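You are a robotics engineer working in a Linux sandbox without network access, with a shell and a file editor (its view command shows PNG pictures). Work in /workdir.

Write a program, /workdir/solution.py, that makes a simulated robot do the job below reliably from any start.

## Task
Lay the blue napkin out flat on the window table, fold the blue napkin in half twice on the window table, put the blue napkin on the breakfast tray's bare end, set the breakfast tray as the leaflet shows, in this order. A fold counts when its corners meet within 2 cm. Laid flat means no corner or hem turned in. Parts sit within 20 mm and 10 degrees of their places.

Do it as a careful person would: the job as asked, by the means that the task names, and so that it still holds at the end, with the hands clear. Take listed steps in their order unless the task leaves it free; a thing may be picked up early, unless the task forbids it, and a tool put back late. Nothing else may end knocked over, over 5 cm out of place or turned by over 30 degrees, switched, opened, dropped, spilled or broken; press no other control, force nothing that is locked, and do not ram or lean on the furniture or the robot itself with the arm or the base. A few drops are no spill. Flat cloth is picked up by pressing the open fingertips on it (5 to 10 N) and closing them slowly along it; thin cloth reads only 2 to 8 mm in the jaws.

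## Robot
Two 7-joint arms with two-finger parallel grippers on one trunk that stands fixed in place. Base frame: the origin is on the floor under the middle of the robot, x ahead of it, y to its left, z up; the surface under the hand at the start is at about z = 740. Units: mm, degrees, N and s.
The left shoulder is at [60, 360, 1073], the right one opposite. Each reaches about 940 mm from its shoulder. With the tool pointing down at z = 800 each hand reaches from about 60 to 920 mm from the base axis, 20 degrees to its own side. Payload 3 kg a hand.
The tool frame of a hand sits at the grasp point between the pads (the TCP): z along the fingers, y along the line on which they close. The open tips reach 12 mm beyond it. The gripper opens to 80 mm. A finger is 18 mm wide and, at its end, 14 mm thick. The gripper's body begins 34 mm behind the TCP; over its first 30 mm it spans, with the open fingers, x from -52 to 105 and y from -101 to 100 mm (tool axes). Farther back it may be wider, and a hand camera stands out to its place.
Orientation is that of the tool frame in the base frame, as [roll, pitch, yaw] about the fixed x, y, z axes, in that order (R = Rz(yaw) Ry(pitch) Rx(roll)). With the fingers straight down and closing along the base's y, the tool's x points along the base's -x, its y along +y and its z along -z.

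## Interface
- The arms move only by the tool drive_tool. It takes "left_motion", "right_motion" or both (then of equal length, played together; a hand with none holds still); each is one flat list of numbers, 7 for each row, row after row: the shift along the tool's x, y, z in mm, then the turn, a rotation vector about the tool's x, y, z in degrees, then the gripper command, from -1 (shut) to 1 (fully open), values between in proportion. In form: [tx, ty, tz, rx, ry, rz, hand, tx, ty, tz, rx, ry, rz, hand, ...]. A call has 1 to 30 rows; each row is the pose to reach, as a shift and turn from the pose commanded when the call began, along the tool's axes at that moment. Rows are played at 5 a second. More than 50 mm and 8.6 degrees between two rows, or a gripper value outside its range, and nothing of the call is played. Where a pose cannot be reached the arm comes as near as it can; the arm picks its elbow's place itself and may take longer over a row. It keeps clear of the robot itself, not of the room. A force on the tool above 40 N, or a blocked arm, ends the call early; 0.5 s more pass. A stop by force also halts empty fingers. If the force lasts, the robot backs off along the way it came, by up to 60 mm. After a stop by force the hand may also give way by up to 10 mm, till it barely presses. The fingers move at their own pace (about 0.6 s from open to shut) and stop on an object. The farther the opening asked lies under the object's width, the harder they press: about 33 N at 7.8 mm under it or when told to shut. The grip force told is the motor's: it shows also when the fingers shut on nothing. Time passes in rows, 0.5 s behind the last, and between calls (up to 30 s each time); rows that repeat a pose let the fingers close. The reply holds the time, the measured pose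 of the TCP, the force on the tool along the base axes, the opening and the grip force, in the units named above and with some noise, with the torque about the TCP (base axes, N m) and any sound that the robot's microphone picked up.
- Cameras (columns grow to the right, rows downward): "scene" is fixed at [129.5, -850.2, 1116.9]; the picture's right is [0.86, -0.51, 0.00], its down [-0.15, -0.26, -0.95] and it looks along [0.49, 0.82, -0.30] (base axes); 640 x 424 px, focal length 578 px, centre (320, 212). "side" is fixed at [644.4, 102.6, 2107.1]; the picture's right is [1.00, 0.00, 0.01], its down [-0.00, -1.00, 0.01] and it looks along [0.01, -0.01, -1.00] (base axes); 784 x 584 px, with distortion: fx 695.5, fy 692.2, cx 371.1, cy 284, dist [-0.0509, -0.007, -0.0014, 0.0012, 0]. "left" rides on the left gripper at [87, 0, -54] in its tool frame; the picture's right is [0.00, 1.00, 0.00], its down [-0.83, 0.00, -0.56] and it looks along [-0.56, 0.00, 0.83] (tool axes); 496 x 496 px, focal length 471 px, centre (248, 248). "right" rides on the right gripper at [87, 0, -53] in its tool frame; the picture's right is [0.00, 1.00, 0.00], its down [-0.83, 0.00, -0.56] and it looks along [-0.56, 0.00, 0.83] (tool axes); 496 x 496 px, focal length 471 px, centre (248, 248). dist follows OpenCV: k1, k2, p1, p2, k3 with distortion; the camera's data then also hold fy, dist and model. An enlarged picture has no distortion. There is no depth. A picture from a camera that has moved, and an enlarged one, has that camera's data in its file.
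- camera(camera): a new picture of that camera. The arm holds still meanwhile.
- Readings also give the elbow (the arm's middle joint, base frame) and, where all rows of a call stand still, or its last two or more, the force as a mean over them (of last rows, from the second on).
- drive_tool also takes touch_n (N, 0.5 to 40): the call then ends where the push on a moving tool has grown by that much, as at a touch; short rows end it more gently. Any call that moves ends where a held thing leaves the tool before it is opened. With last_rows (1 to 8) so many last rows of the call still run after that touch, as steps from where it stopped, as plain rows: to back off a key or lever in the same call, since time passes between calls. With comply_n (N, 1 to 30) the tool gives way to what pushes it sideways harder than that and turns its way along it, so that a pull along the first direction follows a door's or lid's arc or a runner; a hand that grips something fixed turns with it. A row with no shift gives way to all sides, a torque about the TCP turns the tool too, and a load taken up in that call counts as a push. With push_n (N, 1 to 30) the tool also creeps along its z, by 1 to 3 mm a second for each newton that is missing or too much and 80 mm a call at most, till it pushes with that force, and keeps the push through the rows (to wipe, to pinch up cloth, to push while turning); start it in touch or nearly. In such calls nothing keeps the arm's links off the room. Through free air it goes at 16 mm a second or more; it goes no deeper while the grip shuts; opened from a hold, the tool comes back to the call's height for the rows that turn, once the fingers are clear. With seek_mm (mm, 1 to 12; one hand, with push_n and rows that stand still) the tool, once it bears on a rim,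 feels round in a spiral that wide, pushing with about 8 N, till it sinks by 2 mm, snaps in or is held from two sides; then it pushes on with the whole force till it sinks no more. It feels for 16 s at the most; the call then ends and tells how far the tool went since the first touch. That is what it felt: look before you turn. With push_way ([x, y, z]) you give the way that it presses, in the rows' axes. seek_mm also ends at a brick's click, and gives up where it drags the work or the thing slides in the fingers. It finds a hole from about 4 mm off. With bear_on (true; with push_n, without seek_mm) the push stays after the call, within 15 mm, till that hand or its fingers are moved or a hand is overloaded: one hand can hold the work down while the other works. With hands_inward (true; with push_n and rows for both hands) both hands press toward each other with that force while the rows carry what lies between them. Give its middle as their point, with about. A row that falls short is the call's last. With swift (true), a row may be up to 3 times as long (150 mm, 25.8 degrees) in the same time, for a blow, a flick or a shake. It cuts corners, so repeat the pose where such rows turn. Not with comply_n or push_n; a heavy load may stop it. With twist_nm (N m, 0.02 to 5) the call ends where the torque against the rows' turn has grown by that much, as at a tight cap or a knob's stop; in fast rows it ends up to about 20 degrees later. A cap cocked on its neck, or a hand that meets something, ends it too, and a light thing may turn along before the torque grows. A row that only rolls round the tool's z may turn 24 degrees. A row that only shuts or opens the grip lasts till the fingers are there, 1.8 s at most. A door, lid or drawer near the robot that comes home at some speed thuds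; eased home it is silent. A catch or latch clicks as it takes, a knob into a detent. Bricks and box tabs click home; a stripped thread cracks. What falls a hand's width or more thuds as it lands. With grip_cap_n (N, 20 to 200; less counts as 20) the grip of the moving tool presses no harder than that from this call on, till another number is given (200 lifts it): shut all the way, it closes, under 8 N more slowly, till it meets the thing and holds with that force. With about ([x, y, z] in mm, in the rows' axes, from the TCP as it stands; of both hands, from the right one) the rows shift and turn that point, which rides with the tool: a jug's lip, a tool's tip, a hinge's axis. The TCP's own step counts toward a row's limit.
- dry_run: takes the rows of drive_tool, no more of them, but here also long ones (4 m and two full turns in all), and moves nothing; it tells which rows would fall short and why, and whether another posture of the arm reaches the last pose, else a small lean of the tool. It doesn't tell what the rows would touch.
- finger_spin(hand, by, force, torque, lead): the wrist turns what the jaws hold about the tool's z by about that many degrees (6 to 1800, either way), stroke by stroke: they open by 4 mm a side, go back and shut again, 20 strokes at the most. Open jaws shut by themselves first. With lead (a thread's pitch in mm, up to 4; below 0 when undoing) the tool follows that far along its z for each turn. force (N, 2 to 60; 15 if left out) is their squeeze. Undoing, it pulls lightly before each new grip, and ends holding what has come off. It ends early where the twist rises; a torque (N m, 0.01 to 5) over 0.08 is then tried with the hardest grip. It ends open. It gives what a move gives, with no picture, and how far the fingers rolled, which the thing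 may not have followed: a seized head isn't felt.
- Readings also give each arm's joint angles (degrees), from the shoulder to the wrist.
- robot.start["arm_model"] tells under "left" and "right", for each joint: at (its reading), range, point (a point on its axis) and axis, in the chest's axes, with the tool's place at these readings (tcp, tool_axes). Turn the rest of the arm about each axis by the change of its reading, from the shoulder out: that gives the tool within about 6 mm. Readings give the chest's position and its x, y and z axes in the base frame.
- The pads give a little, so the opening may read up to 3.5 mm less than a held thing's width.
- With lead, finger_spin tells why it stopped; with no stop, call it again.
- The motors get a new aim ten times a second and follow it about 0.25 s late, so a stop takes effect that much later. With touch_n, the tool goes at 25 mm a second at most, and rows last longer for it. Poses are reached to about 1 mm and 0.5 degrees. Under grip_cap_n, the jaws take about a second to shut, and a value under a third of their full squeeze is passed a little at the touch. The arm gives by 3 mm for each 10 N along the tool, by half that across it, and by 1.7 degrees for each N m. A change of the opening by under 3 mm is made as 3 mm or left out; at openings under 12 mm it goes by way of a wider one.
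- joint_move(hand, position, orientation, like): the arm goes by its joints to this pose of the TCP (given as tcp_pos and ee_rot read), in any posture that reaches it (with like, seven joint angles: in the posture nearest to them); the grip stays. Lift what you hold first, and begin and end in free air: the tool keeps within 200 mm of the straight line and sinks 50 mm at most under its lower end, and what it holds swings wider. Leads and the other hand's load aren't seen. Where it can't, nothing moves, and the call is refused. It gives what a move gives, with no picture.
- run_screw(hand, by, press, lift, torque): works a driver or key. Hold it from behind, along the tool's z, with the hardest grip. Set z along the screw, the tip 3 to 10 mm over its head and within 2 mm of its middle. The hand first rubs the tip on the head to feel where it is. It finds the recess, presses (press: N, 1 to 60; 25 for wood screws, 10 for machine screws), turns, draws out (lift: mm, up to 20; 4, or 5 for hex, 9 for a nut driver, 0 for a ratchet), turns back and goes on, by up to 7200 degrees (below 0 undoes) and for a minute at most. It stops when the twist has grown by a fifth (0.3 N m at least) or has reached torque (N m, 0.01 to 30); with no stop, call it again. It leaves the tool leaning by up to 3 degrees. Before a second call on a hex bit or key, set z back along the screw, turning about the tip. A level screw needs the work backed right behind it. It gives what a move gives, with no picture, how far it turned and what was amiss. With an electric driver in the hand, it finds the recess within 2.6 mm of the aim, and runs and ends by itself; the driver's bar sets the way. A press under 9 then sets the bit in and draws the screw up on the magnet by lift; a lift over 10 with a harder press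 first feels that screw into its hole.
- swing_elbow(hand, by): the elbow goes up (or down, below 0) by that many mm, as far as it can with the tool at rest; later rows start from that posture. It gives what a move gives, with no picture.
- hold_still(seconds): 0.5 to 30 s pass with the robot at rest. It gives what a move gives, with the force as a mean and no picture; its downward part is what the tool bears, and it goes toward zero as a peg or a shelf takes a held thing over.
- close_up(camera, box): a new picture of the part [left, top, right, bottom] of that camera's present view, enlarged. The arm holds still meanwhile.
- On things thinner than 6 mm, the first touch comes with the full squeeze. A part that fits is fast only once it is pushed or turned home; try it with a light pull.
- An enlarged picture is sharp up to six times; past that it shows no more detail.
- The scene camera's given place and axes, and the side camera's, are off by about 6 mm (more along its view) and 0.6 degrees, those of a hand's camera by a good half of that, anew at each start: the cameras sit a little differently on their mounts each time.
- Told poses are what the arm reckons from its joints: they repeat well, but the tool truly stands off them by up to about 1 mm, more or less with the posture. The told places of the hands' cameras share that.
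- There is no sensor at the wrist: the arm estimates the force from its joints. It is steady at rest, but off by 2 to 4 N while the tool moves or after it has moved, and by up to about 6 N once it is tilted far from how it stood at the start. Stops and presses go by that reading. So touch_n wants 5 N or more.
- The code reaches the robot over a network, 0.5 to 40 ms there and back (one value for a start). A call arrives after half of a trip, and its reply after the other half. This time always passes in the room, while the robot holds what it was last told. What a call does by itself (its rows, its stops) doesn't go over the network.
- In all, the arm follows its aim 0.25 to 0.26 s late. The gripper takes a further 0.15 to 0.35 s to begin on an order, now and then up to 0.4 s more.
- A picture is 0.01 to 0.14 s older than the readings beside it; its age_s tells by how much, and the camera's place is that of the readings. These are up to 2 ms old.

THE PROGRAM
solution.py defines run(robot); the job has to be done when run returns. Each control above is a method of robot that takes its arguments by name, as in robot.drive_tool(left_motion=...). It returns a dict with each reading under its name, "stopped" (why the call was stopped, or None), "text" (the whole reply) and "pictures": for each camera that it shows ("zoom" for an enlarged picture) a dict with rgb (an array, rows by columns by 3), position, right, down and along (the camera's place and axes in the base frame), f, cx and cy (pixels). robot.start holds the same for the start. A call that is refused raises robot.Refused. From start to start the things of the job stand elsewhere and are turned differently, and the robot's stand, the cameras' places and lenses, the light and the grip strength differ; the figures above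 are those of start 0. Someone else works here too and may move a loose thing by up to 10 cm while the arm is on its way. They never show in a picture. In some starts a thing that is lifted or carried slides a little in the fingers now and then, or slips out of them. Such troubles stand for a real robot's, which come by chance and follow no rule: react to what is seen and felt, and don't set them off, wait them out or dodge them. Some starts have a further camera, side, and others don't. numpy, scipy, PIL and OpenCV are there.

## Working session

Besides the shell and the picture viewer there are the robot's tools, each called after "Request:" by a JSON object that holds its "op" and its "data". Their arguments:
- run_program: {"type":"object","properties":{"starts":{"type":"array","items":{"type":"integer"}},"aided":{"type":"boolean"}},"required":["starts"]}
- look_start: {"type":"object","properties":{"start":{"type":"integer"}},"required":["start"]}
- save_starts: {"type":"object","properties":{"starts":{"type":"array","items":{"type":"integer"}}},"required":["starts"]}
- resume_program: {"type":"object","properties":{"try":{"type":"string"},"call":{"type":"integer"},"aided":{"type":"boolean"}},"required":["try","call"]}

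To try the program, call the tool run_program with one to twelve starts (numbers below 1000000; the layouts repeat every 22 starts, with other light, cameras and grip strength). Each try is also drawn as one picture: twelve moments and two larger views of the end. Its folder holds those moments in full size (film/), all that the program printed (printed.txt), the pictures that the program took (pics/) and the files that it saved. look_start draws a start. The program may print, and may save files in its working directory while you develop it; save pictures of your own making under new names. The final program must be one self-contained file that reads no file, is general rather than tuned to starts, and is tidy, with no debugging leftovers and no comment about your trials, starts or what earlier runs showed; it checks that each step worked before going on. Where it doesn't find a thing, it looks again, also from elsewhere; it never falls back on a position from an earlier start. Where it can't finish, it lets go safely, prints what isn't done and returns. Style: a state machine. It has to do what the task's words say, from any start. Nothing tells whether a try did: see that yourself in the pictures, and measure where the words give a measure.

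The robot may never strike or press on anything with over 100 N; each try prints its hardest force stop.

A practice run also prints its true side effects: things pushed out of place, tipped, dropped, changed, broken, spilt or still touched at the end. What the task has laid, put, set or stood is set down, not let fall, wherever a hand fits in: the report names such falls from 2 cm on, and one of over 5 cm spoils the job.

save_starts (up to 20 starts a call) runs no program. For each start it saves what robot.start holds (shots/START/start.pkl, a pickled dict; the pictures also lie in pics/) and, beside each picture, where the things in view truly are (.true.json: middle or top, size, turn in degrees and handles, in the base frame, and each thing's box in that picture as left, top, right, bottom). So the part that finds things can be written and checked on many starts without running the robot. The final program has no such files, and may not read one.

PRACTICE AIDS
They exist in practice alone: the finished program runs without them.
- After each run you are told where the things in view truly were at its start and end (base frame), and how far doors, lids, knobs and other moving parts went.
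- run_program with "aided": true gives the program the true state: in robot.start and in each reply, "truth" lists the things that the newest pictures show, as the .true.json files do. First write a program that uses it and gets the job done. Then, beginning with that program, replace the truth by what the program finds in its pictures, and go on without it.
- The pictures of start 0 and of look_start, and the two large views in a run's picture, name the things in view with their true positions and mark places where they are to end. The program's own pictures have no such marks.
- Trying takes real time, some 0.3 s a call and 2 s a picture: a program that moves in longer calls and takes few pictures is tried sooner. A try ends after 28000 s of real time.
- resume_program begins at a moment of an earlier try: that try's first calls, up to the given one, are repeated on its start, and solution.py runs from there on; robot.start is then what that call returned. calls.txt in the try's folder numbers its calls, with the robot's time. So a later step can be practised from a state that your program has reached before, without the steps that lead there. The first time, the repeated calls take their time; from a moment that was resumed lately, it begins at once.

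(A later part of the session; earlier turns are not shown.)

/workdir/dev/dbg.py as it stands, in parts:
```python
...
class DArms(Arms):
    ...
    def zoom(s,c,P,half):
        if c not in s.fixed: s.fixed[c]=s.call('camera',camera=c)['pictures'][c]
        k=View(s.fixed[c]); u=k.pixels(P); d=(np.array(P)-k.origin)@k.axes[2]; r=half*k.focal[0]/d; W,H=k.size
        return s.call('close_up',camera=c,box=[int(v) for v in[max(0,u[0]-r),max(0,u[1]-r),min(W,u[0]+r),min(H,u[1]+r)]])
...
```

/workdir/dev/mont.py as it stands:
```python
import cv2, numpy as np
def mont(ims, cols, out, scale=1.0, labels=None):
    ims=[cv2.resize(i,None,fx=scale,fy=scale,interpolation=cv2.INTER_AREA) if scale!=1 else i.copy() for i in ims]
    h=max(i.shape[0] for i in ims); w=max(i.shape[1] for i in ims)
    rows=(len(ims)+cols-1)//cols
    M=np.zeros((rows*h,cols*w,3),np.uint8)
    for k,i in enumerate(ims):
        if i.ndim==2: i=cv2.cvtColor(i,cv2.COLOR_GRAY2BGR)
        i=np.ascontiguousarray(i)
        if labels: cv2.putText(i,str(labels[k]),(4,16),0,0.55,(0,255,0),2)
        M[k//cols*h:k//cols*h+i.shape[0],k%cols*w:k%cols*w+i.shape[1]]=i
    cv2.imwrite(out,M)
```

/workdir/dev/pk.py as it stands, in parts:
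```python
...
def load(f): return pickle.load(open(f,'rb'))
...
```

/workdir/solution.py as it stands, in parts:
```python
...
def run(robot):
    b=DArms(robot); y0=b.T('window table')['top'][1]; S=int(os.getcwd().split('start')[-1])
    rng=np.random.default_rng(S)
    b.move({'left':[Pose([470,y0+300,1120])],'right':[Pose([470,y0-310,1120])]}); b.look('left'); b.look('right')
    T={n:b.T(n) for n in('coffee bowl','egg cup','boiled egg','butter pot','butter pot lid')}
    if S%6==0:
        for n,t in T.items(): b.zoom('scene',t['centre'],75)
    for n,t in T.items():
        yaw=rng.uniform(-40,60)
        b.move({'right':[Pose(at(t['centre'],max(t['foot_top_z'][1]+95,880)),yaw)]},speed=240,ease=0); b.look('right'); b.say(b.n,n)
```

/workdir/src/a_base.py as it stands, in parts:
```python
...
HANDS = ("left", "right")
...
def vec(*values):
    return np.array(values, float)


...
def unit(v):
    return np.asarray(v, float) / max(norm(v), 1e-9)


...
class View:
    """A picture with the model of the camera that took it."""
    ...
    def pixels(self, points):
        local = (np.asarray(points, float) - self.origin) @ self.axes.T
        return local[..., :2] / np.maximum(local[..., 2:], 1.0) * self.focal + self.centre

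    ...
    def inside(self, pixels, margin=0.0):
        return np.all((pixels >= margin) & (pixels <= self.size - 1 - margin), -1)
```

Request:
{"op": "run_program", "data": {"starts": [12,13,14,15,16,17,18,19,20,21,24,29], "aided": true}}

```text
start 12: the program ran to its end; ended at 14 s after 18 calls; force stops 0; side effects: none; picture: runs/014_start12/film.png
truly, at the start (base frame, mm): blue napkin middle [743.0, 76.0, 761.0], its own corners [[742.0, 99.0, 741.0], [833.0, 126.0, 750.0], [690.0, 36.0, 741.0], [637.0, 81.0, 745.0]], 19% lying open; window table top [925.0, 50.0, 740.0], turned -90.0 degrees; breakfast tray's bare end top [673.0, 375.0, 747.0], turned -90.0 degrees; coffee bowl middle [765.0, -225.0, 782.0], turned -90.0 degrees; egg cup middle [845.0, -383.0, 761.0], turned -50.0 degrees; butter pot middle [572.0, -167.0, 767.0], turned -28.0 degrees; boiled egg middle [715.0, -320.0, 780.0], turned -90.0 degrees; butter pot lid middle [626.0, -289.0, 767.0], turned 85.0 degrees; breakfast tray middle [745.0, 375.0, 750.0], turned -90.0 degrees
truly, at the end (base frame, mm): blue napkin middle [743.0, 76.0, 761.0], its own corners [[742.0, 99.0, 741.0], [833.0, 126.0, 750.0], [690.0, 36.0, 741.0], [637.0, 81.0, 745.0]], 19% lying open; window table top [925.0, 50.0, 740.0], turned -90.0 degrees; breakfast tray's bare end top [673.0, 375.0, 747.0], turned -90.0 degrees; coffee bowl middle [765.0, -225.0, 782.0], turned -90.0 degrees; egg cup middle [845.0, -383.0, 761.0], turned -50.0 degrees; butter pot middle [572.0, -167.0, 767.0], turned -28.0 degrees; boiled egg middle [715.0, -320.0, 780.0], turned -90.0 degrees; butter pot lid middle [626.0, -289.0, 767.0], turned 85.0 degrees; crockery board middle [710.0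, -260.0, 751.0], turned -90.0 degrees

start 13: the program ran to its end; ended at 12 s after 13 calls; force stops 0; side effects: none; picture: runs/014_start13/film.png
truly, at the start (base frame, mm): blue napkin middle [748.0, 146.0, 760.0], its own corners [[712.0, 177.0, 741.0], [801.0, 240.0, 742.0], [715.0, 94.0, 754.0], [677.0, 50.0, 750.0]], 20% lying open; window table top [925.0, 150.0, 740.0], turned -90.0 degrees; breakfast tray's bare end top [673.0, 475.0, 747.0], turned -90.0 degrees; coffee bowl middle [765.0, -125.0, 782.0], turned -90.0 degrees; egg cup middle [781.0, -317.0, 761.0], turned 28.0 degrees; butter pot middle [560.0, -155.0, 760.0], turned -169.0 degrees; boiled egg middle [715.0, -220.0, 780.0], turned -90.0 degrees; butter pot lid middle [648.0, -133.0, 767.0], turned -157.0 degrees; crockery board middle [710.0, -160.0, 751.0], turned -90.0 degrees; breakfast tray middle [745.0, 475.0, 750.0], turned -90.0 degrees
truly, at the end (base frame, mm): blue napkin middle [748.0, 146.0, 760.0], its own corners [[712.0, 177.0, 741.0], [801.0, 240.0, 742.0], [715.0, 94.0, 754.0], [677.0, 50.0, 750.0]], 20% lying open; window table top [925.0, 150.0, 740.0], turned -90.0 degrees; breakfast tray's bare end top [673.0, 475.0, 747.0], turned -90.0 degrees; coffee bowl middle [765.0, -125.0, 782.0], turned -90.0 degrees; egg cup middle [781.0, -317.0, 761.0], turned 28.0 degrees; butter pot middle [560.0, -155.0, 760.0], turned -169.0 degrees; boiled egg middle [715.0, -220.0, 780.0], turned -90.0 degrees; butter pot lid middle [648.0, -133.0, 767.0], turned -157.0 degrees; crockery board middle [710.0, -160.0, 751.0], turned -90.0 degrees

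start 14: the program ran to its end; ended at 11 s after 13 calls; force stops 0; side effects: none; picture: runs/014_start14/film.png
truly, at the start (base frame, mm): blue napkin middle [774.0, 54.0, 759.0], its own corners [[782.0, 84.0, 741.0], [830.0, 149.0, 749.0], [733.0, 0.0, 752.0], [704.0, -36.0, 749.0]], 17% lying open; window table top [925.0, 50.0, 740.0], turned -90.0 degrees; breakfast tray's bare end top [673.0, 375.0, 747.0], turned -90.0 degrees; coffee bowl middle [765.0, -225.0, 782.0], turned -90.0 degrees; egg cup middle [800.0, -378.0, 767.0], turned -107.0 degrees; butter pot middle [707.0, -409.0, 760.0], turned 106.0 degrees; boiled egg middle [715.0, -320.0, 780.0], turned -90.0 degrees; butter pot lid middle [643.0, -258.0, 767.0], turned 80.0 degrees; crockery board middle [710.0, -260.0, 751.0], turned -90.0 degrees; breakfast tray middle [745.0, 375.0, 750.0], turned -90.0 degrees
truly, at the end (base frame, mm): blue napkin middle [774.0, 54.0, 759.0], its own corners [[782.0, 84.0, 741.0], [830.0, 149.0, 749.0], [733.0, 0.0, 752.0], [704.0, -36.0, 749.0]], 17% lying open; window table top [925.0, 50.0, 740.0], turned -90.0 degrees; breakfast tray's bare end top [673.0, 375.0, 747.0], turned -90.0 degrees; coffee bowl middle [765.0, -225.0, 782.0], turned -90.0 degrees; egg cup middle [800.0, -378.0, 767.0], turned -107.0 degrees; butter pot middle [707.0, -409.0, 760.0], turned 106.0 degrees; boiled egg middle [715.0, -320.0, 780.0], turned -90.0 degrees; butter pot lid middle [643.0, -258.0, 767.0], turned 80.0 degrees; crockery board middle [710.0, -260.0, 751.0], turned -90.0 degrees

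start 15: the program ran to its end; ended at 11 s after 13 calls; force stops 0; side effects: none; picture: runs/014_start15/film.png
truly, at the start (base frame, mm): blue napkin middle [788.0, 131.0, 760.0], its own corners [[804.0, 164.0, 741.0], [862.0, 207.0, 746.0], [741.0, 88.0, 757.0], [693.0, 63.0, 757.0]], 20% lying open; window table top [925.0, 150.0, 740.0], turned -90.0 degrees; breakfast tray's bare end top [673.0, 475.0, 747.0], turned -90.0 degrees; coffee bowl middle [765.0, -125.0, 782.0], turned -90.0 degrees; egg cup middle [872.0, -201.0, 761.0], turned 88.0 degrees; butter pot middle [742.0, -315.0, 760.0], turned -137.0 degrees; boiled egg middle [715.0, -220.0, 780.0], turned -90.0 degrees; butter pot lid middle [626.0, -173.0, 767.0], turned -179.0 degrees; crockery board middle [710.0, -160.0, 751.0], turned -90.0 degrees; breakfast tray middle [745.0, 475.0, 750.0], turned -90.0 degrees
truly, at the end (base frame, mm): blue napkin middle [788.0, 131.0, 760.0], its own corners [[804.0, 164.0, 741.0], [862.0, 207.0, 746.0], [741.0, 88.0, 757.0], [693.0, 63.0, 757.0]], 20% lying open; window table top [925.0, 150.0, 740.0], turned -90.0 degrees; breakfast tray's bare end top [673.0, 475.0, 747.0], turned -90.0 degrees; coffee bowl middle [765.0, -125.0, 782.0], turned -90.0 degrees; egg cup middle [872.0, -201.0, 761.0], turned 88.0 degrees; butter pot middle [742.0, -315.0, 760.0], turned -137.0 degrees; boiled egg middle [715.0, -220.0, 780.0], turned -90.0 degrees; butter pot lid middle [626.0, -173.0, 767.0], turned -179.0 degrees; crockery board middle [710.0, -160.0, 751.0], turned -90.0 degrees

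start 16: the program ran to its end; ended at 14 s after 13 calls; force stops 0; side effects: none; picture: runs/014_start16/film.png
truly, at the start (base frame, mm): blue napkin middle [752.0, 150.0, 760.0], its own corners [[763.0, 183.0, 741.0], [830.0, 225.0, 742.0], [713.0, 99.0, 755.0], [647.0, 91.0, 752.0]], 21% lying open; window table top [925.0, 150.0, 740.0], turned -90.0 degrees; breakfast tray's bare end top [673.0, 475.0, 747.0], turned -90.0 degrees; coffee bowl middle [771.0, -129.0, 782.0], turned -90.0 degrees; egg cup middle [597.0, -281.0, 767.0], turned 108.0 degrees; butter pot middle [590.0, -30.0, 760.0], turned 33.0 degrees; boiled egg middle [720.0, -224.0, 780.0], turned -90.0 degrees; butter pot lid middle [629.0, -188.0, 767.0], turned -145.0 degrees; crockery board middle [715.0, -164.0, 751.0], turned -90.0 degrees
truly, at the end (base frame, mm): blue napkin middle [752.0, 150.0, 760.0], its own corners [[763.0, 183.0, 741.0], [830.0, 225.0, 742.0], [713.0, 99.0, 755.0], [647.0, 91.0, 752.0]], 21% lying open; window table top [925.0, 150.0, 740.0], turned -90.0 degrees; breakfast tray's bare end top [673.0, 475.0, 747.0], turned -90.0 degrees; coffee bowl middle [771.0, -129.0, 782.0], turned -90.0 degrees; egg cup middle [597.0, -281.0, 767.0], turned 108.0 degrees; butter pot middle [590.0, -30.0, 760.0], turned 33.0 degrees; boiled egg middle [720.0, -224.0, 780.0], turned -90.0 degrees; butter pot lid middle [629.0, -188.0, 767.0], turned -145.0 degrees; crockery board middle [715.0, -164.0, 751.0], turned -90.0 degrees

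start 17: the program ran to its end; ended at 12 s after 13 calls; force stops 0; side effects: none; picture: runs/014_start17/film.png
truly, at the start (base frame, mm): blue napkin middle [724.0, 178.0, 759.0], its own corners [[720.0, 205.0, 741.0], [766.0, 282.0, 751.0], [693.0, 138.0, 753.0], [658.0, 84.0, 757.0]], 18% lying open; window table top [925.0, 150.0, 740.0], turned -90.0 degrees; breakfast tray's bare end top [673.0, 475.0, 747.0], turned -90.0 degrees; coffee bowl middle [765.0, -125.0, 782.0], turned -90.0 degrees; egg cup middle [814.0, -273.0, 769.0], turned -158.0 degrees; butter pot middle [571.0, -84.0, 766.0], turned -85.0 degrees; boiled egg middle [715.0, -220.0, 780.0], turned -90.0 degrees; butter pot lid middle [625.0, -229.0, 767.0], turned 86.0 degrees; breakfast tray middle [745.0, 475.0, 750.0], turned -90.0 degrees
truly, at the end (base frame, mm): blue napkin middle [724.0, 178.0, 759.0], its own corners [[720.0, 205.0, 741.0], [766.0, 282.0, 751.0], [693.0, 138.0, 753.0], [658.0, 84.0, 757.0]], 18% lying open; window table top [925.0, 150.0, 740.0], turned -90.0 degrees; breakfast tray's bare end top [673.0, 475.0, 747.0], turned -90.0 degrees; coffee bowl middle [765.0, -125.0, 782.0], turned -90.0 degrees; egg cup middle [814.0, -273.0, 769.0], turned -158.0 degrees; butter pot middle [571.0, -84.0, 766.0], turned -85.0 degrees; boiled egg middle [715.0, -220.0, 780.0], turned -90.0 degrees; butter pot lid middle [625.0, -229.0, 767.0], turned 86.0 degrees; crockery board middle [710.0, -160.0, 751.0], turned -90.0 degrees

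start 18: the program ran to its end; ended at 15 s after 18 calls; force stops 0; side effects: none; picture: runs/014_start18/film.png
truly, at the start (base frame, mm): blue napkin middle [712.0, 45.0, 757.0], its own corners [[698.0, 82.0, 742.0], [768.0, 139.0, 759.0], [676.0, -24.0, 741.0], [629.0, -14.0, 741.0]], 22% lying open; window table top [925.0, 50.0, 740.0], turned -90.0 degrees; breakfast tray's bare end top [673.0, 375.0, 747.0], turned -90.0 degrees; coffee bowl middle [765.0, -225.0, 782.0], turned -90.0 degrees; egg cup middle [794.0, -353.0, 773.0], turned 167.0 degrees; butter pot middle [642.0, -394.0, 760.0], turned 21.0 degrees; boiled egg middle [715.0, -320.0, 780.0], turned -90.0 degrees; butter pot lid middle [632.0, -305.0, 767.0], turned -90.0 degrees; crockery board middle [710.0, -260.0, 751.0], turned -90.0 degrees; breakfast tray middle [745.0, 375.0, 750.0], turned -90.0 degrees
truly, at the end (base frame, mm): blue napkin middle [712.0, 45.0, 757.0], its own corners [[698.0, 82.0, 742.0], [768.0, 139.0, 759.0], [676.0, -24.0, 741.0], [629.0, -14.0, 741.0]], 22% lying open; window table top [925.0, 50.0, 740.0], turned -90.0 degrees; breakfast tray's bare end top [673.0, 375.0, 747.0], turned -90.0 degrees; coffee bowl middle [765.0, -225.0, 782.0], turned -90.0 degrees; egg cup middle [794.0, -353.0, 773.0], turned 167.0 degrees; butter pot middle [642.0, -394.0, 760.0], turned 21.0 degrees; boiled egg middle [715.0, -320.0, 780.0], turned -90.0 degrees; butter pot lid middle [632.0, -305.0, 767.0], turned -90.0 degrees; crockery board middle [710.0, -260.0, 751.0], turned -90.0 degrees; brown carton back bottom flap middle [784.0, -95.0, 521.0], turned to 0.0 degrees (shut 90.0, open 0.0)
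truly, parts that move: brown carton back bottom flap turns from 90 (shut) to 0 (open) degrees: 0 at the start, 0 to 0 on the way, 0 at the end

start 19: the program ran to its end; ended at 12 s after 13 calls; force stops 0; side effects: none; picture: runs/014_start19/film.png
truly, at the start (base frame, mm): blue napkin middle [749.0, 33.0, 759.0], its own corners [[738.0, 65.0, 741.0], [835.0, 109.0, 744.0], [734.0, -38.0, 741.0], [662.0, -30.0, 741.0]], 21% lying open; window table top [925.0, 50.0, 740.0], turned -90.0 degrees; breakfast tray's bare end top [673.0, 375.0, 747.0], turned -90.0 degrees; coffee bowl middle [765.0, -225.0, 782.0], turned -90.0 degrees; egg cup middle [552.0, -258.0, 761.0], turned -81.0 degrees; butter pot middle [592.0, -128.0, 760.0], turned 71.0 degrees; boiled egg middle [762.0, -334.0, 779.0], turned 167.0 degrees; butter pot lid middle [632.0, -305.0, 767.0], turned -90.0 degrees; crockery board middle [710.0, -260.0, 751.0], turned -90.0 degrees; breakfast tray middle [745.0, 375.0, 750.0], turned -90.0 degrees
truly, at the end (base frame, mm): blue napkin middle [749.0, 33.0, 759.0], its own corners [[738.0, 65.0, 741.0], [835.0, 109.0, 744.0], [734.0, -38.0, 741.0], [662.0, -30.0, 741.0]], 21% lying open; window table top [925.0, 50.0, 740.0], turned -90.0 degrees; breakfast tray's bare end top [673.0, 375.0, 747.0], turned -90.0 degrees; coffee bowl middle [765.0, -225.0, 782.0], turned -90.0 degrees; egg cup middle [552.0, -258.0, 761.0], turned -81.0 degrees; butter pot middle [592.0, -128.0, 760.0], turned 71.0 degrees; boiled egg middle [762.0, -334.0, 779.0], turned 167.0 degrees; butter pot lid middle [632.0, -305.0, 767.0], turned -90.0 degrees; crockery board middle [710.0, -260.0, 751.0], turned -90.0 degrees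; brown carton right bottom flap middle [788.0, -125.0, 514.0], turned to -0.0 degrees (shut 90.0, open 0.0); brown carton back bottom flap middle [784.0, -95.0, 521.0], turned to 0.0 degrees (shut 90.0, open 0.0)
truly, parts that move: brown carton right bottom flap turns from 90 (shut) to 0 (open) degrees: -0 at the start, -0 to -0 on the way, -0 at the end; brown carton back bottom flap turns from 90 (shut) to 0 (open) degrees: 0 at the start, 0 to 0 on the way, 0 at the end

start 20: the program ran to its end; ended at 12 s after 13 calls; force stops 0; side effects: none; picture: runs/014_start20/film.png
truly, at the start (base frame, mm): blue napkin middle [765.0, -26.0, 758.0], its own corners [[758.0, 8.0, 741.0], [855.0, 34.0, 743.0], [709.0, -93.0, 741.0], [655.0, -81.0, 754.0]], 21% lying open; window table top [925.0, -50.0, 740.0], turned -90.0 degrees; breakfast tray's bare end top [673.0, 275.0, 747.0], turned -90.0 degrees; coffee bowl middle [765.0, -325.0, 782.0], turned -90.0 degrees; egg cup middle [790.0, -515.0, 761.0], turned -173.0 degrees; butter pot middle [575.0, -247.0, 760.0], turned -71.0 degrees; boiled egg middle [715.0, -420.0, 780.0], turned -90.0 degrees; butter pot lid middle [632.0, -405.0, 767.0], turned -90.0 degrees; breakfast tray middle [745.0, 275.0, 750.0], turned -90.0 degrees; crockery board middle [710.0, -360.0, 751.0], turned -90.0 degrees; breakfast leaflet middle [1077.0, -12.0, 873.0], turned -87.0 degrees
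truly, at the end (base frame, mm): blue napkin middle [765.0, -26.0, 758.0], its own corners [[758.0, 8.0, 741.0], [855.0, 34.0, 743.0], [709.0, -93.0, 741.0], [655.0, -81.0, 754.0]], 21% lying open; window table top [925.0, -50.0, 740.0], turned -90.0 degrees; breakfast tray's bare end top [673.0, 275.0, 747.0], turned -90.0 degrees; coffee bowl middle [765.0, -325.0, 782.0], turned -90.0 degrees; egg cup middle [790.0, -515.0, 761.0], turned -173.0 degrees; butter pot middle [575.0, -247.0, 760.0], turned -71.0 degrees; boiled egg middle [715.0, -420.0, 780.0], turned -90.0 degrees; butter pot lid middle [632.0, -405.0, 767.0], turned -90.0 degrees; crockery board middle [710.0, -360.0, 751.0], turned -90.0 degrees; brown carton right bottom flap middle [788.0, -225.0, 514.0], turned to -0.0 degrees (shut 90.0, open 0.0); brown carton back bottom flap middle [784.0, -195.0, 521.0], turned to 0.0 degrees (shut 90.0, open 0.0)
truly, parts that move: brown carton right bottom flap turns from 90 (shut) to 0 (open) degrees: -0 at the start, -0 to -0 on the way, -0 at the end; brown carton back bottom flap turns from 90 (shut) to 0 (open) degrees: 0 at the start, 0 to 0 on the way, 0 at the end

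start 21: the program ran to its end; ended at 13 s after 13 calls; force stops 0; side effects: none; picture: runs/014_start21/film.png
truly, at the start (base frame, mm): blue napkin middle [741.0, 91.0, 758.0], its own corners [[763.0, 126.0, 741.0], [825.0, 158.0, 746.0], [693.0, 47.0, 755.0], [644.0, 24.0, 745.0]], 20% lying open; window table top [925.0, 100.0, 740.0], turned -90.0 degrees; breakfast tray's bare end top [673.0, 425.0, 747.0], turned -90.0 degrees; coffee bowl middle [765.0, -175.0, 782.0], turned -90.0 degrees; egg cup middle [806.0, -349.0, 761.0], turned -108.0 degrees; butter pot middle [546.0, -129.0, 760.0], turned 178.0 degrees; boiled egg middle [715.0, -270.0, 780.0], turned -90.0 degrees; butter pot lid middle [614.0, -237.0, 767.0], turned -34.0 degrees; crockery board middle [710.0, -210.0, 751.0], turned -90.0 degrees; breakfast tray middle [745.0, 425.0, 750.0], turned -90.0 degrees
truly, at the end (base frame, mm): blue napkin middle [741.0, 91.0, 758.0], its own corners [[763.0, 126.0, 741.0], [825.0, 158.0, 746.0], [693.0, 47.0, 755.0], [644.0, 24.0, 745.0]], 20% lying open; window table top [925.0, 100.0, 740.0], turned -90.0 degrees; breakfast tray's bare end top [673.0, 425.0, 747.0], turned -90.0 degrees; coffee bowl middle [765.0, -175.0, 782.0], turned -90.0 degrees; egg cup middle [806.0, -349.0, 761.0], turned -108.0 degrees; butter pot middle [546.0, -129.0, 760.0], turned 178.0 degrees; boiled egg middle [715.0, -270.0, 780.0], turned -90.0 degrees; butter pot lid middle [614.0, -237.0, 767.0], turned -34.0 degrees; crockery board middle [710.0, -210.0, 751.0], turned -90.0 degrees

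start 24: the program ran to its end; ended at 9 s after 18 calls; force stops 0; side effects: none; picture: runs/014_start24/film.png
truly, at the start (base frame, mm): blue napkin middle [734.0, -50.0, 761.0], its own corners [[727.0, -28.0, 741.0], [821.0, 9.0, 746.0], [679.0, -101.0, 744.0], [627.0, -83.0, 742.0]], 20% lying open; window table top [925.0, -50.0, 740.0], turned -90.0 degrees; breakfast tray's bare end top [673.0, 275.0, 747.0], turned -90.0 degrees; coffee bowl middle [765.0, -325.0, 782.0], turned -90.0 degrees; egg cup middle [823.0, -480.0, 767.0], turned -172.0 degrees; butter pot middle [653.0, -498.0, 760.0], turned 151.0 degrees; boiled egg middle [715.0, -420.0, 780.0], turned -90.0 degrees; butter pot lid middle [632.0, -405.0, 767.0], turned -90.0 degrees; breakfast tray middle [745.0, 275.0, 750.0], turned -90.0 degrees; crockery board middle [710.0, -360.0, 751.0], turned -90.0 degrees
truly, at the end (base frame, mm): blue napkin middle [734.0, -50.0, 761.0], its own corners [[727.0, -28.0, 741.0], [821.0, 9.0, 746.0], [679.0, -101.0, 744.0], [627.0, -83.0, 742.0]], 20% lying open; window table top [925.0, -50.0, 740.0], turned -90.0 degrees; breakfast tray's bare end top [673.0, 275.0, 747.0], turned -90.0 degrees; coffee bowl middle [765.0, -325.0, 782.0], turned -90.0 degrees; egg cup middle [823.0, -480.0, 767.0], turned -172.0 degrees; butter pot middle [653.0, -498.0, 760.0], turned 151.0 degrees; boiled egg middle [715.0, -420.0, 780.0], turned -90.0 degrees; butter pot lid middle [632.0, -405.0, 767.0], turned -90.0 degrees; crockery board middle [710.0, -360.0, 751.0], turned -90.0 degrees

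start 29: the program ran to its end; ended at 12 s after 13 calls; force stops 0; side effects: none; picture: runs/014_start29/film.png
truly, at the start (base frame, mm): blue napkin middle [719.0, 51.0, 758.0], its own corners [[718.0, 83.0, 741.0], [783.0, 136.0, 746.0], [671.0, -26.0, 741.0], [620.0, -3.0, 748.0]], 21% lying open; window table top [925.0, 50.0, 740.0], turned -90.0 degrees; breakfast tray's bare end top [673.0, 375.0, 747.0], turned -90.0 degrees; coffee bowl middle [772.0, -230.0, 782.0], turned -83.0 degrees; egg cup middle [847.0, -376.0, 761.0], turned -125.0 degrees; butter pot middle [565.0, -222.0, 766.0], turned 66.0 degrees; boiled egg middle [772.0, -331.0, 779.0], turned -5.0 degrees; butter pot lid middle [631.0, -315.0, 767.0], turned -88.0 degrees; crockery board middle [707.0, -267.0, 751.0], turned -88.0 degrees; breakfast tray middle [745.0, 375.0, 750.0], turned -90.0 degrees
truly, at the end (base frame, mm): blue napkin middle [719.0, 51.0, 758.0], its own corners [[718.0, 83.0, 741.0], [783.0, 136.0, 746.0], [671.0, -26.0, 741.0], [620.0, -3.0, 748.0]], 21% lying open; window table top [925.0, 50.0, 740.0], turned -90.0 degrees; breakfast tray's bare end top [673.0, 375.0, 747.0], turned -90.0 degrees; coffee bowl middle [772.0, -230.0, 782.0], turned -83.0 degrees; egg cup middle [847.0, -376.0, 761.0], turned -125.0 degrees; butter pot middle [565.0, -222.0, 766.0], turned 66.0 degrees; boiled egg middle [772.0, -331.0, 779.0], turned -5.0 degrees; butter pot lid middle [631.0, -315.0, 767.0], turned -88.0 degrees; crockery board middle [707.0, -267.0, 751.0], turned -88.0 degrees
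```

```bash
cd /workdir; cat runs/014_start12/log.txt; python - <<'E'
import sys,glob,pickle,cv2,numpy as np
sys.path.insert(0,'dev')
from mont import mont
L=lambda f:pickle.load(open(f,'rb'))['pic']['rgb'][...,::-1]
ims=[cv2.resize(L(f),(310,310),interpolation=cv2.INTER_AREA) for f in sorted(glob.glob('runs/014_start18/p*zoom.pkl'))]
for s in (18,12):
  ims+=[cv2.resize(L(f)[90:400,90:400],(310,310),interpolation=cv2.INTER_AREA) for f in sorted(glob.glob(f'runs/014_start{s}/p*right.pkl'))[1:]]
mont(ims,5,'view/a.png')
E
```

```text
10 coffee bowl
12 egg cup
14 boiled egg
16 butter pot
18 butter pot lid
```

View /workdir/view/a.png

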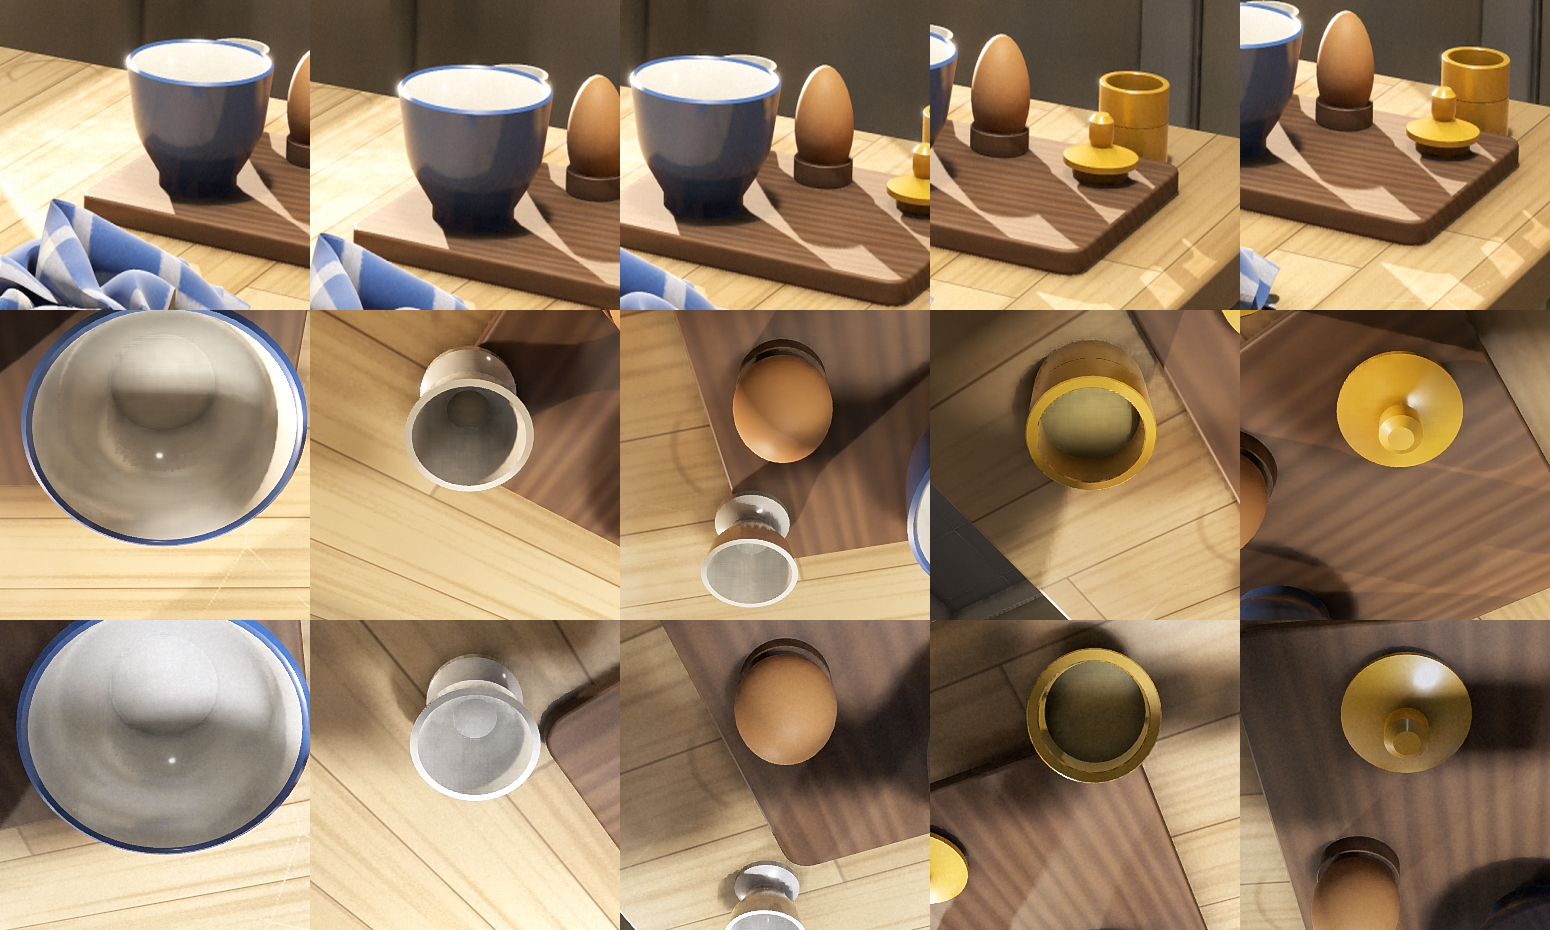

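```bash
cd /workdir; cat > dev/prof.py <<'E'
import sys,pickle,glob
sys.path.insert(0,'/workdir/dev')
exec(open('/workdir/src/a_base.py').read())
from mont import mont
L=lambda f:pickle.load(open(f,'rb'))
names=('coffee bowl','egg cup','boiled egg','butter pot','butter pot lid')
ims=[]
for s,k in ((24,0),(12,1),(24,2),(24,3),(24,4),(24,1)):
    f=sorted(glob.glob(f'runs/014_start{s}/p*zoom.pkl'))[k]; d=L(f); v=View(d['pic'])
    T={t['name']:t for g in glob.glob(f'runs/014_start{s}/p*.pkl') for t in L(g)['truth']}
    t=T[names[k]]; c=vec(*t['centre']); al=unit(c-v.origin); r=unit(np.cross(al,[0,0,1])); up=np.cross(r,al)
    print(names[k],'elev',np.degrees(np.arcsin(-al[2])).round(1),v.rgb.shape)
    half=62 if k==0 else 42; sc=250/half
    U,V=np.meshgrid(np.arange(-250,250)/sc,-np.arange(-250,250)/sc)
    im=cv2.remap(v.rgb,v.pixels(c+U[...,None]*r+V[...,None]*up).astype(np.float32),None,cv2.INTER_CUBIC)[...,::-1].copy()
    im=(255*(im/255.)**0.7).astype(np.uint8)
    for x in range(-60,61,10):
        for y in range(-60,61,10): cv2.circle(im,(int(250+x*sc),int(250+y*sc)),1,(0,255,0),-1)
    ims.append(im)
mont(ims,3,'view/a.png')
E
python dev/prof.py
```

```text
coffee bowl elev 28.1 (424, 640, 3)
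egg cup elev 17.1 (424, 640, 3)
boiled egg elev 31.4 (424, 640, 3)
butter pot elev 36.1 (424, 640, 3)
butter pot lid elev 33.6 (424, 640, 3)
egg cup elev 30.7 (424, 640, 3)
```

View /workdir/view/a.png

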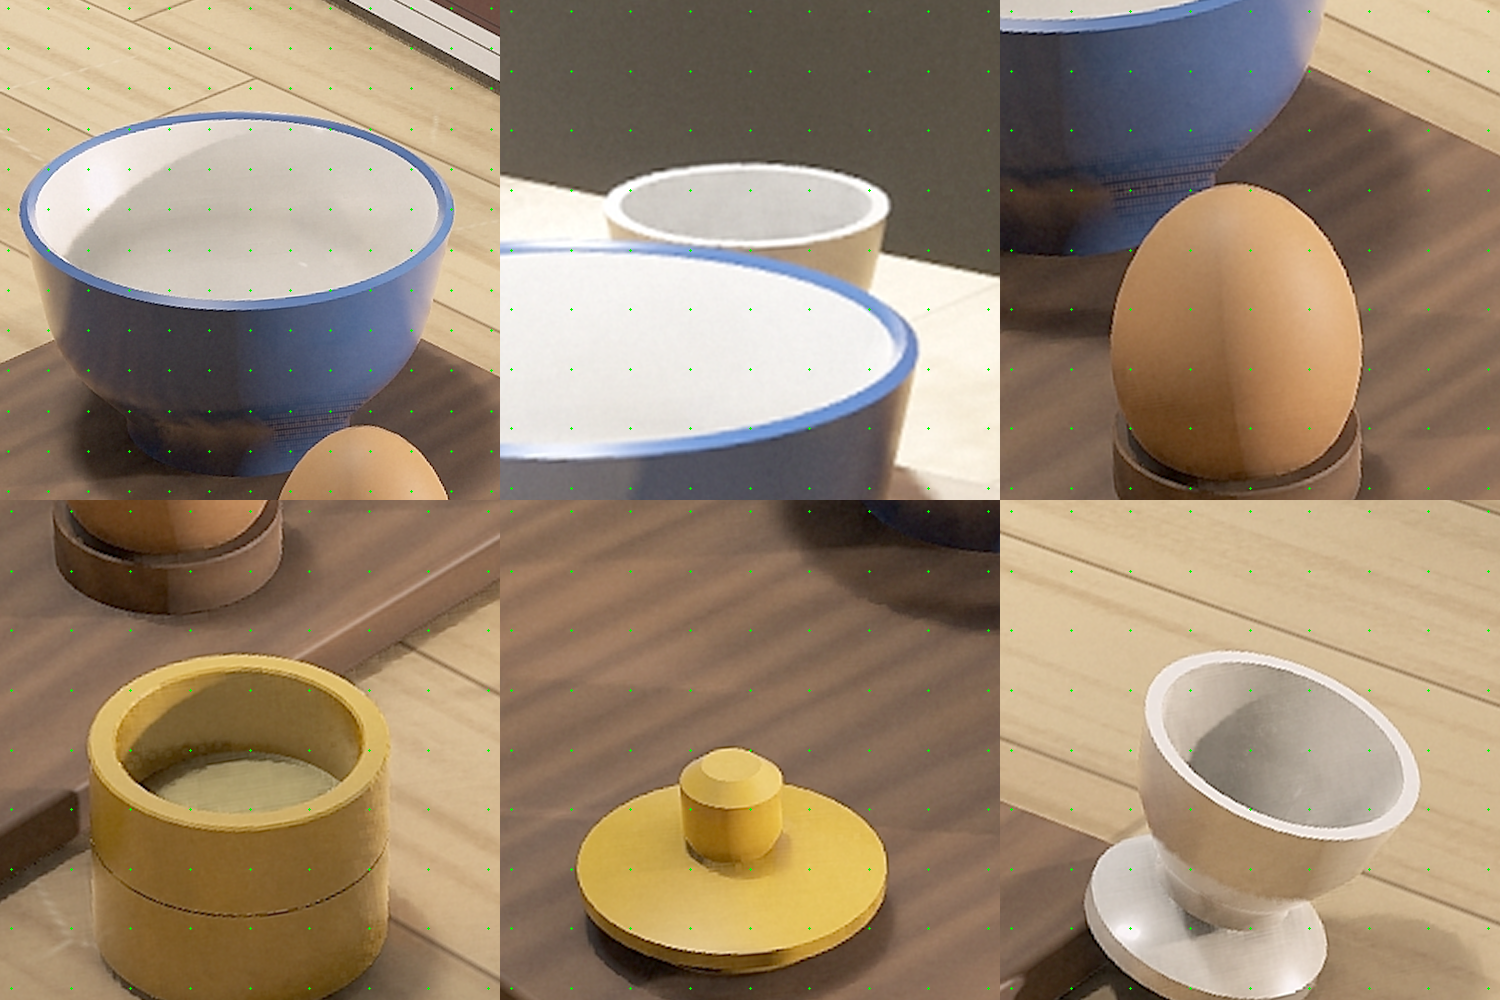

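```bash
cd /workdir; cat > dev/data.py <<'E'
import sys,pickle,glob,os,re
sys.path.insert(0,'/workdir/dev')
exec(open('/workdir/src/a_base.py').read())
from mont import mont
L=lambda f:pickle.load(open(f,'rb'))
NAMES=dict(bowl='coffee bowl',cup='egg cup',egg='boiled egg',pot='butter pot',lid='butter pot lid')
def runs(*rs): return [d for r in rs for d in sorted(glob.glob(f'/workdir/runs/{r}_start*'),key=lambda d:int(d.split('start')[1]))]
def pics(d,hand,last=999):
    return [L(f) for f in sorted(glob.glob(f'{d}/p*_{hand}.pkl')) if int(os.path.basename(f)[1:4])<=last]
def alltruth(ps):
    T={}
    for p in ps:
        for t in p['truth'] or []: T.setdefault(t['name'],t)
    return T
def tool(p,hand):
    n=p['now']; return np.array(n[hand+'_tcp_pos']),Rotation.from_euler('xyz',n[hand+'_ee_rot'],degrees=True).as_matrix()
def sets():
    for d in runs('009','014'):
        last=8 if '009_' in d else 99
        yield d,{h:pics(d,h,last) for h in HANDS}
E
cat > dev/col.py <<'E'
exec(open('/workdir/dev/data.py').read())
from collections import defaultdict
S=defaultdict(list)
def rg(c,r,z,n=24):
    a=np.linspace(0,6.283,n,endpoint=False); return np.c_[c[0]+r*np.cos(a),c[1]+r*np.sin(a),np.full(n,z)]
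for d,P in sets():
    T=alltruth(P['left']+P['right']); y0=T['window table']['top'][1]
    for p in P['left']+P['right']:
        v=View(p['pic']); im=np.log(cv2.GaussianBlur(v.rgb.astype(np.float32),(0,0),1)+6)
        def add(k,pts):
            u=v.pixels(pts)
            if v.inside(u,2).all() and u[:,1].max()<370:
                c=im[u[:,1].round().astype(int),u[:,0].round().astype(int)]; S[k]+=list(np.c_[c[:,0]-c[:,1],c[:,1]-c[:,2],c[:,1]])
        for k,r,h in(('bowl',35,61),('cup',13,42),('egg',10,25),('pot',10,40),('lid',17,10)):
            t=T[NAMES[k]]
            if t['tilt']<3: add(k,rg(t['centre'],r,t['foot_top_z'][0]+h))
        add('board',rg((680,y0-255),18,752)); add('table',rg((560,y0+100),20,740)); add('table2',rg((880,y0-230),20,740)); add('tray',rg((690,y0+325),50,747)); add('mat',rg((850,y0+377),20,749))
for k,v in S.items():
    v=np.array(v); print(f'{k:7s}',len(v),*[np.percentile(v[:,i],[2,15,50,85,98]).round(2) for i in range(3)])
im=np.full((700,900,3),255,np.uint8); cols=dict(bowl=(200,0,0),cup=(120,120,120),egg=(0,100,255),pot=(0,160,0),lid=(0,220,220),board=(0,0,120),table=(255,0,255),table2=(255,0,255),tray=(0,0,0),mat=(255,200,0))
for k,v in S.items():
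    for a,b,_ in v: cv2.circle(im,(int(100+b*400),int(600-a*700)),1,cols[k],-1)
for a in np.arange(0,.9,.2): cv2.putText(im,f'{a:.1f}',(5,int(600-a*700)),0,.5,(0,0,0))
for b in np.arange(0,2,.2): cv2.putText(im,f'{b:.1f}',(int(90+b*400),690),0,.5,(0,0,0))
cv2.imwrite('view/a.png',im)
E
python dev/col.py
```

```text
table   552 [0.03 0.1  0.15 0.19 0.26] [0.18 0.23 0.29 0.34 0.41] [4.97 5.08 5.22 5.32 5.53]
tray    864 [0.21 0.35 0.44 0.48 0.57] [0.06 0.15 0.22 0.28 0.35] [3.41 4.09 4.29 4.51 4.76]
mat     576 [0.12 0.15 0.19 0.22 0.24] [0.25 0.3  0.37 0.39 0.42] [4.83 5.02 5.16 5.26 5.34]
bowl    792 [-0.    0.    0.04  0.09  0.16] [-0.    0.02  0.07  0.14  0.2 ] [4.47 4.85 5.33 5.53 5.56]
cup     984 [0.01 0.02 0.06 0.12 0.18] [0.02 0.04 0.11 0.15 0.21] [3.85 4.57 5.04 5.27 5.43]
egg     1680 [0.21 0.31 0.37 0.44 0.5 ] [0.31 0.43 0.51 0.56 0.67] [3.88 4.34 4.72 5.03 5.32]
pot     1080 [0.06 0.09 0.15 0.31 0.43] [0.33 0.39 0.48 0.78 1.01] [3.43 4.1  4.93 5.22 5.42]
lid     1536 [-0.    0.09  0.19  0.27  0.35] [0.02 0.41 0.79 1.01 1.15] [4.23 4.96 5.25 5.45 5.56]
board   1488 [0.19 0.23 0.28 0.32 0.37] [0.17 0.22 0.28 0.32 0.89] [4.22 4.47 4.73 4.93 5.25]
table2  336 [-0.18  0.05  0.12  0.16  0.2 ] [-0.35  0.07  0.25  0.32  0.35] [4.32 4.87 5.22 5.39 5.5 ]
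```

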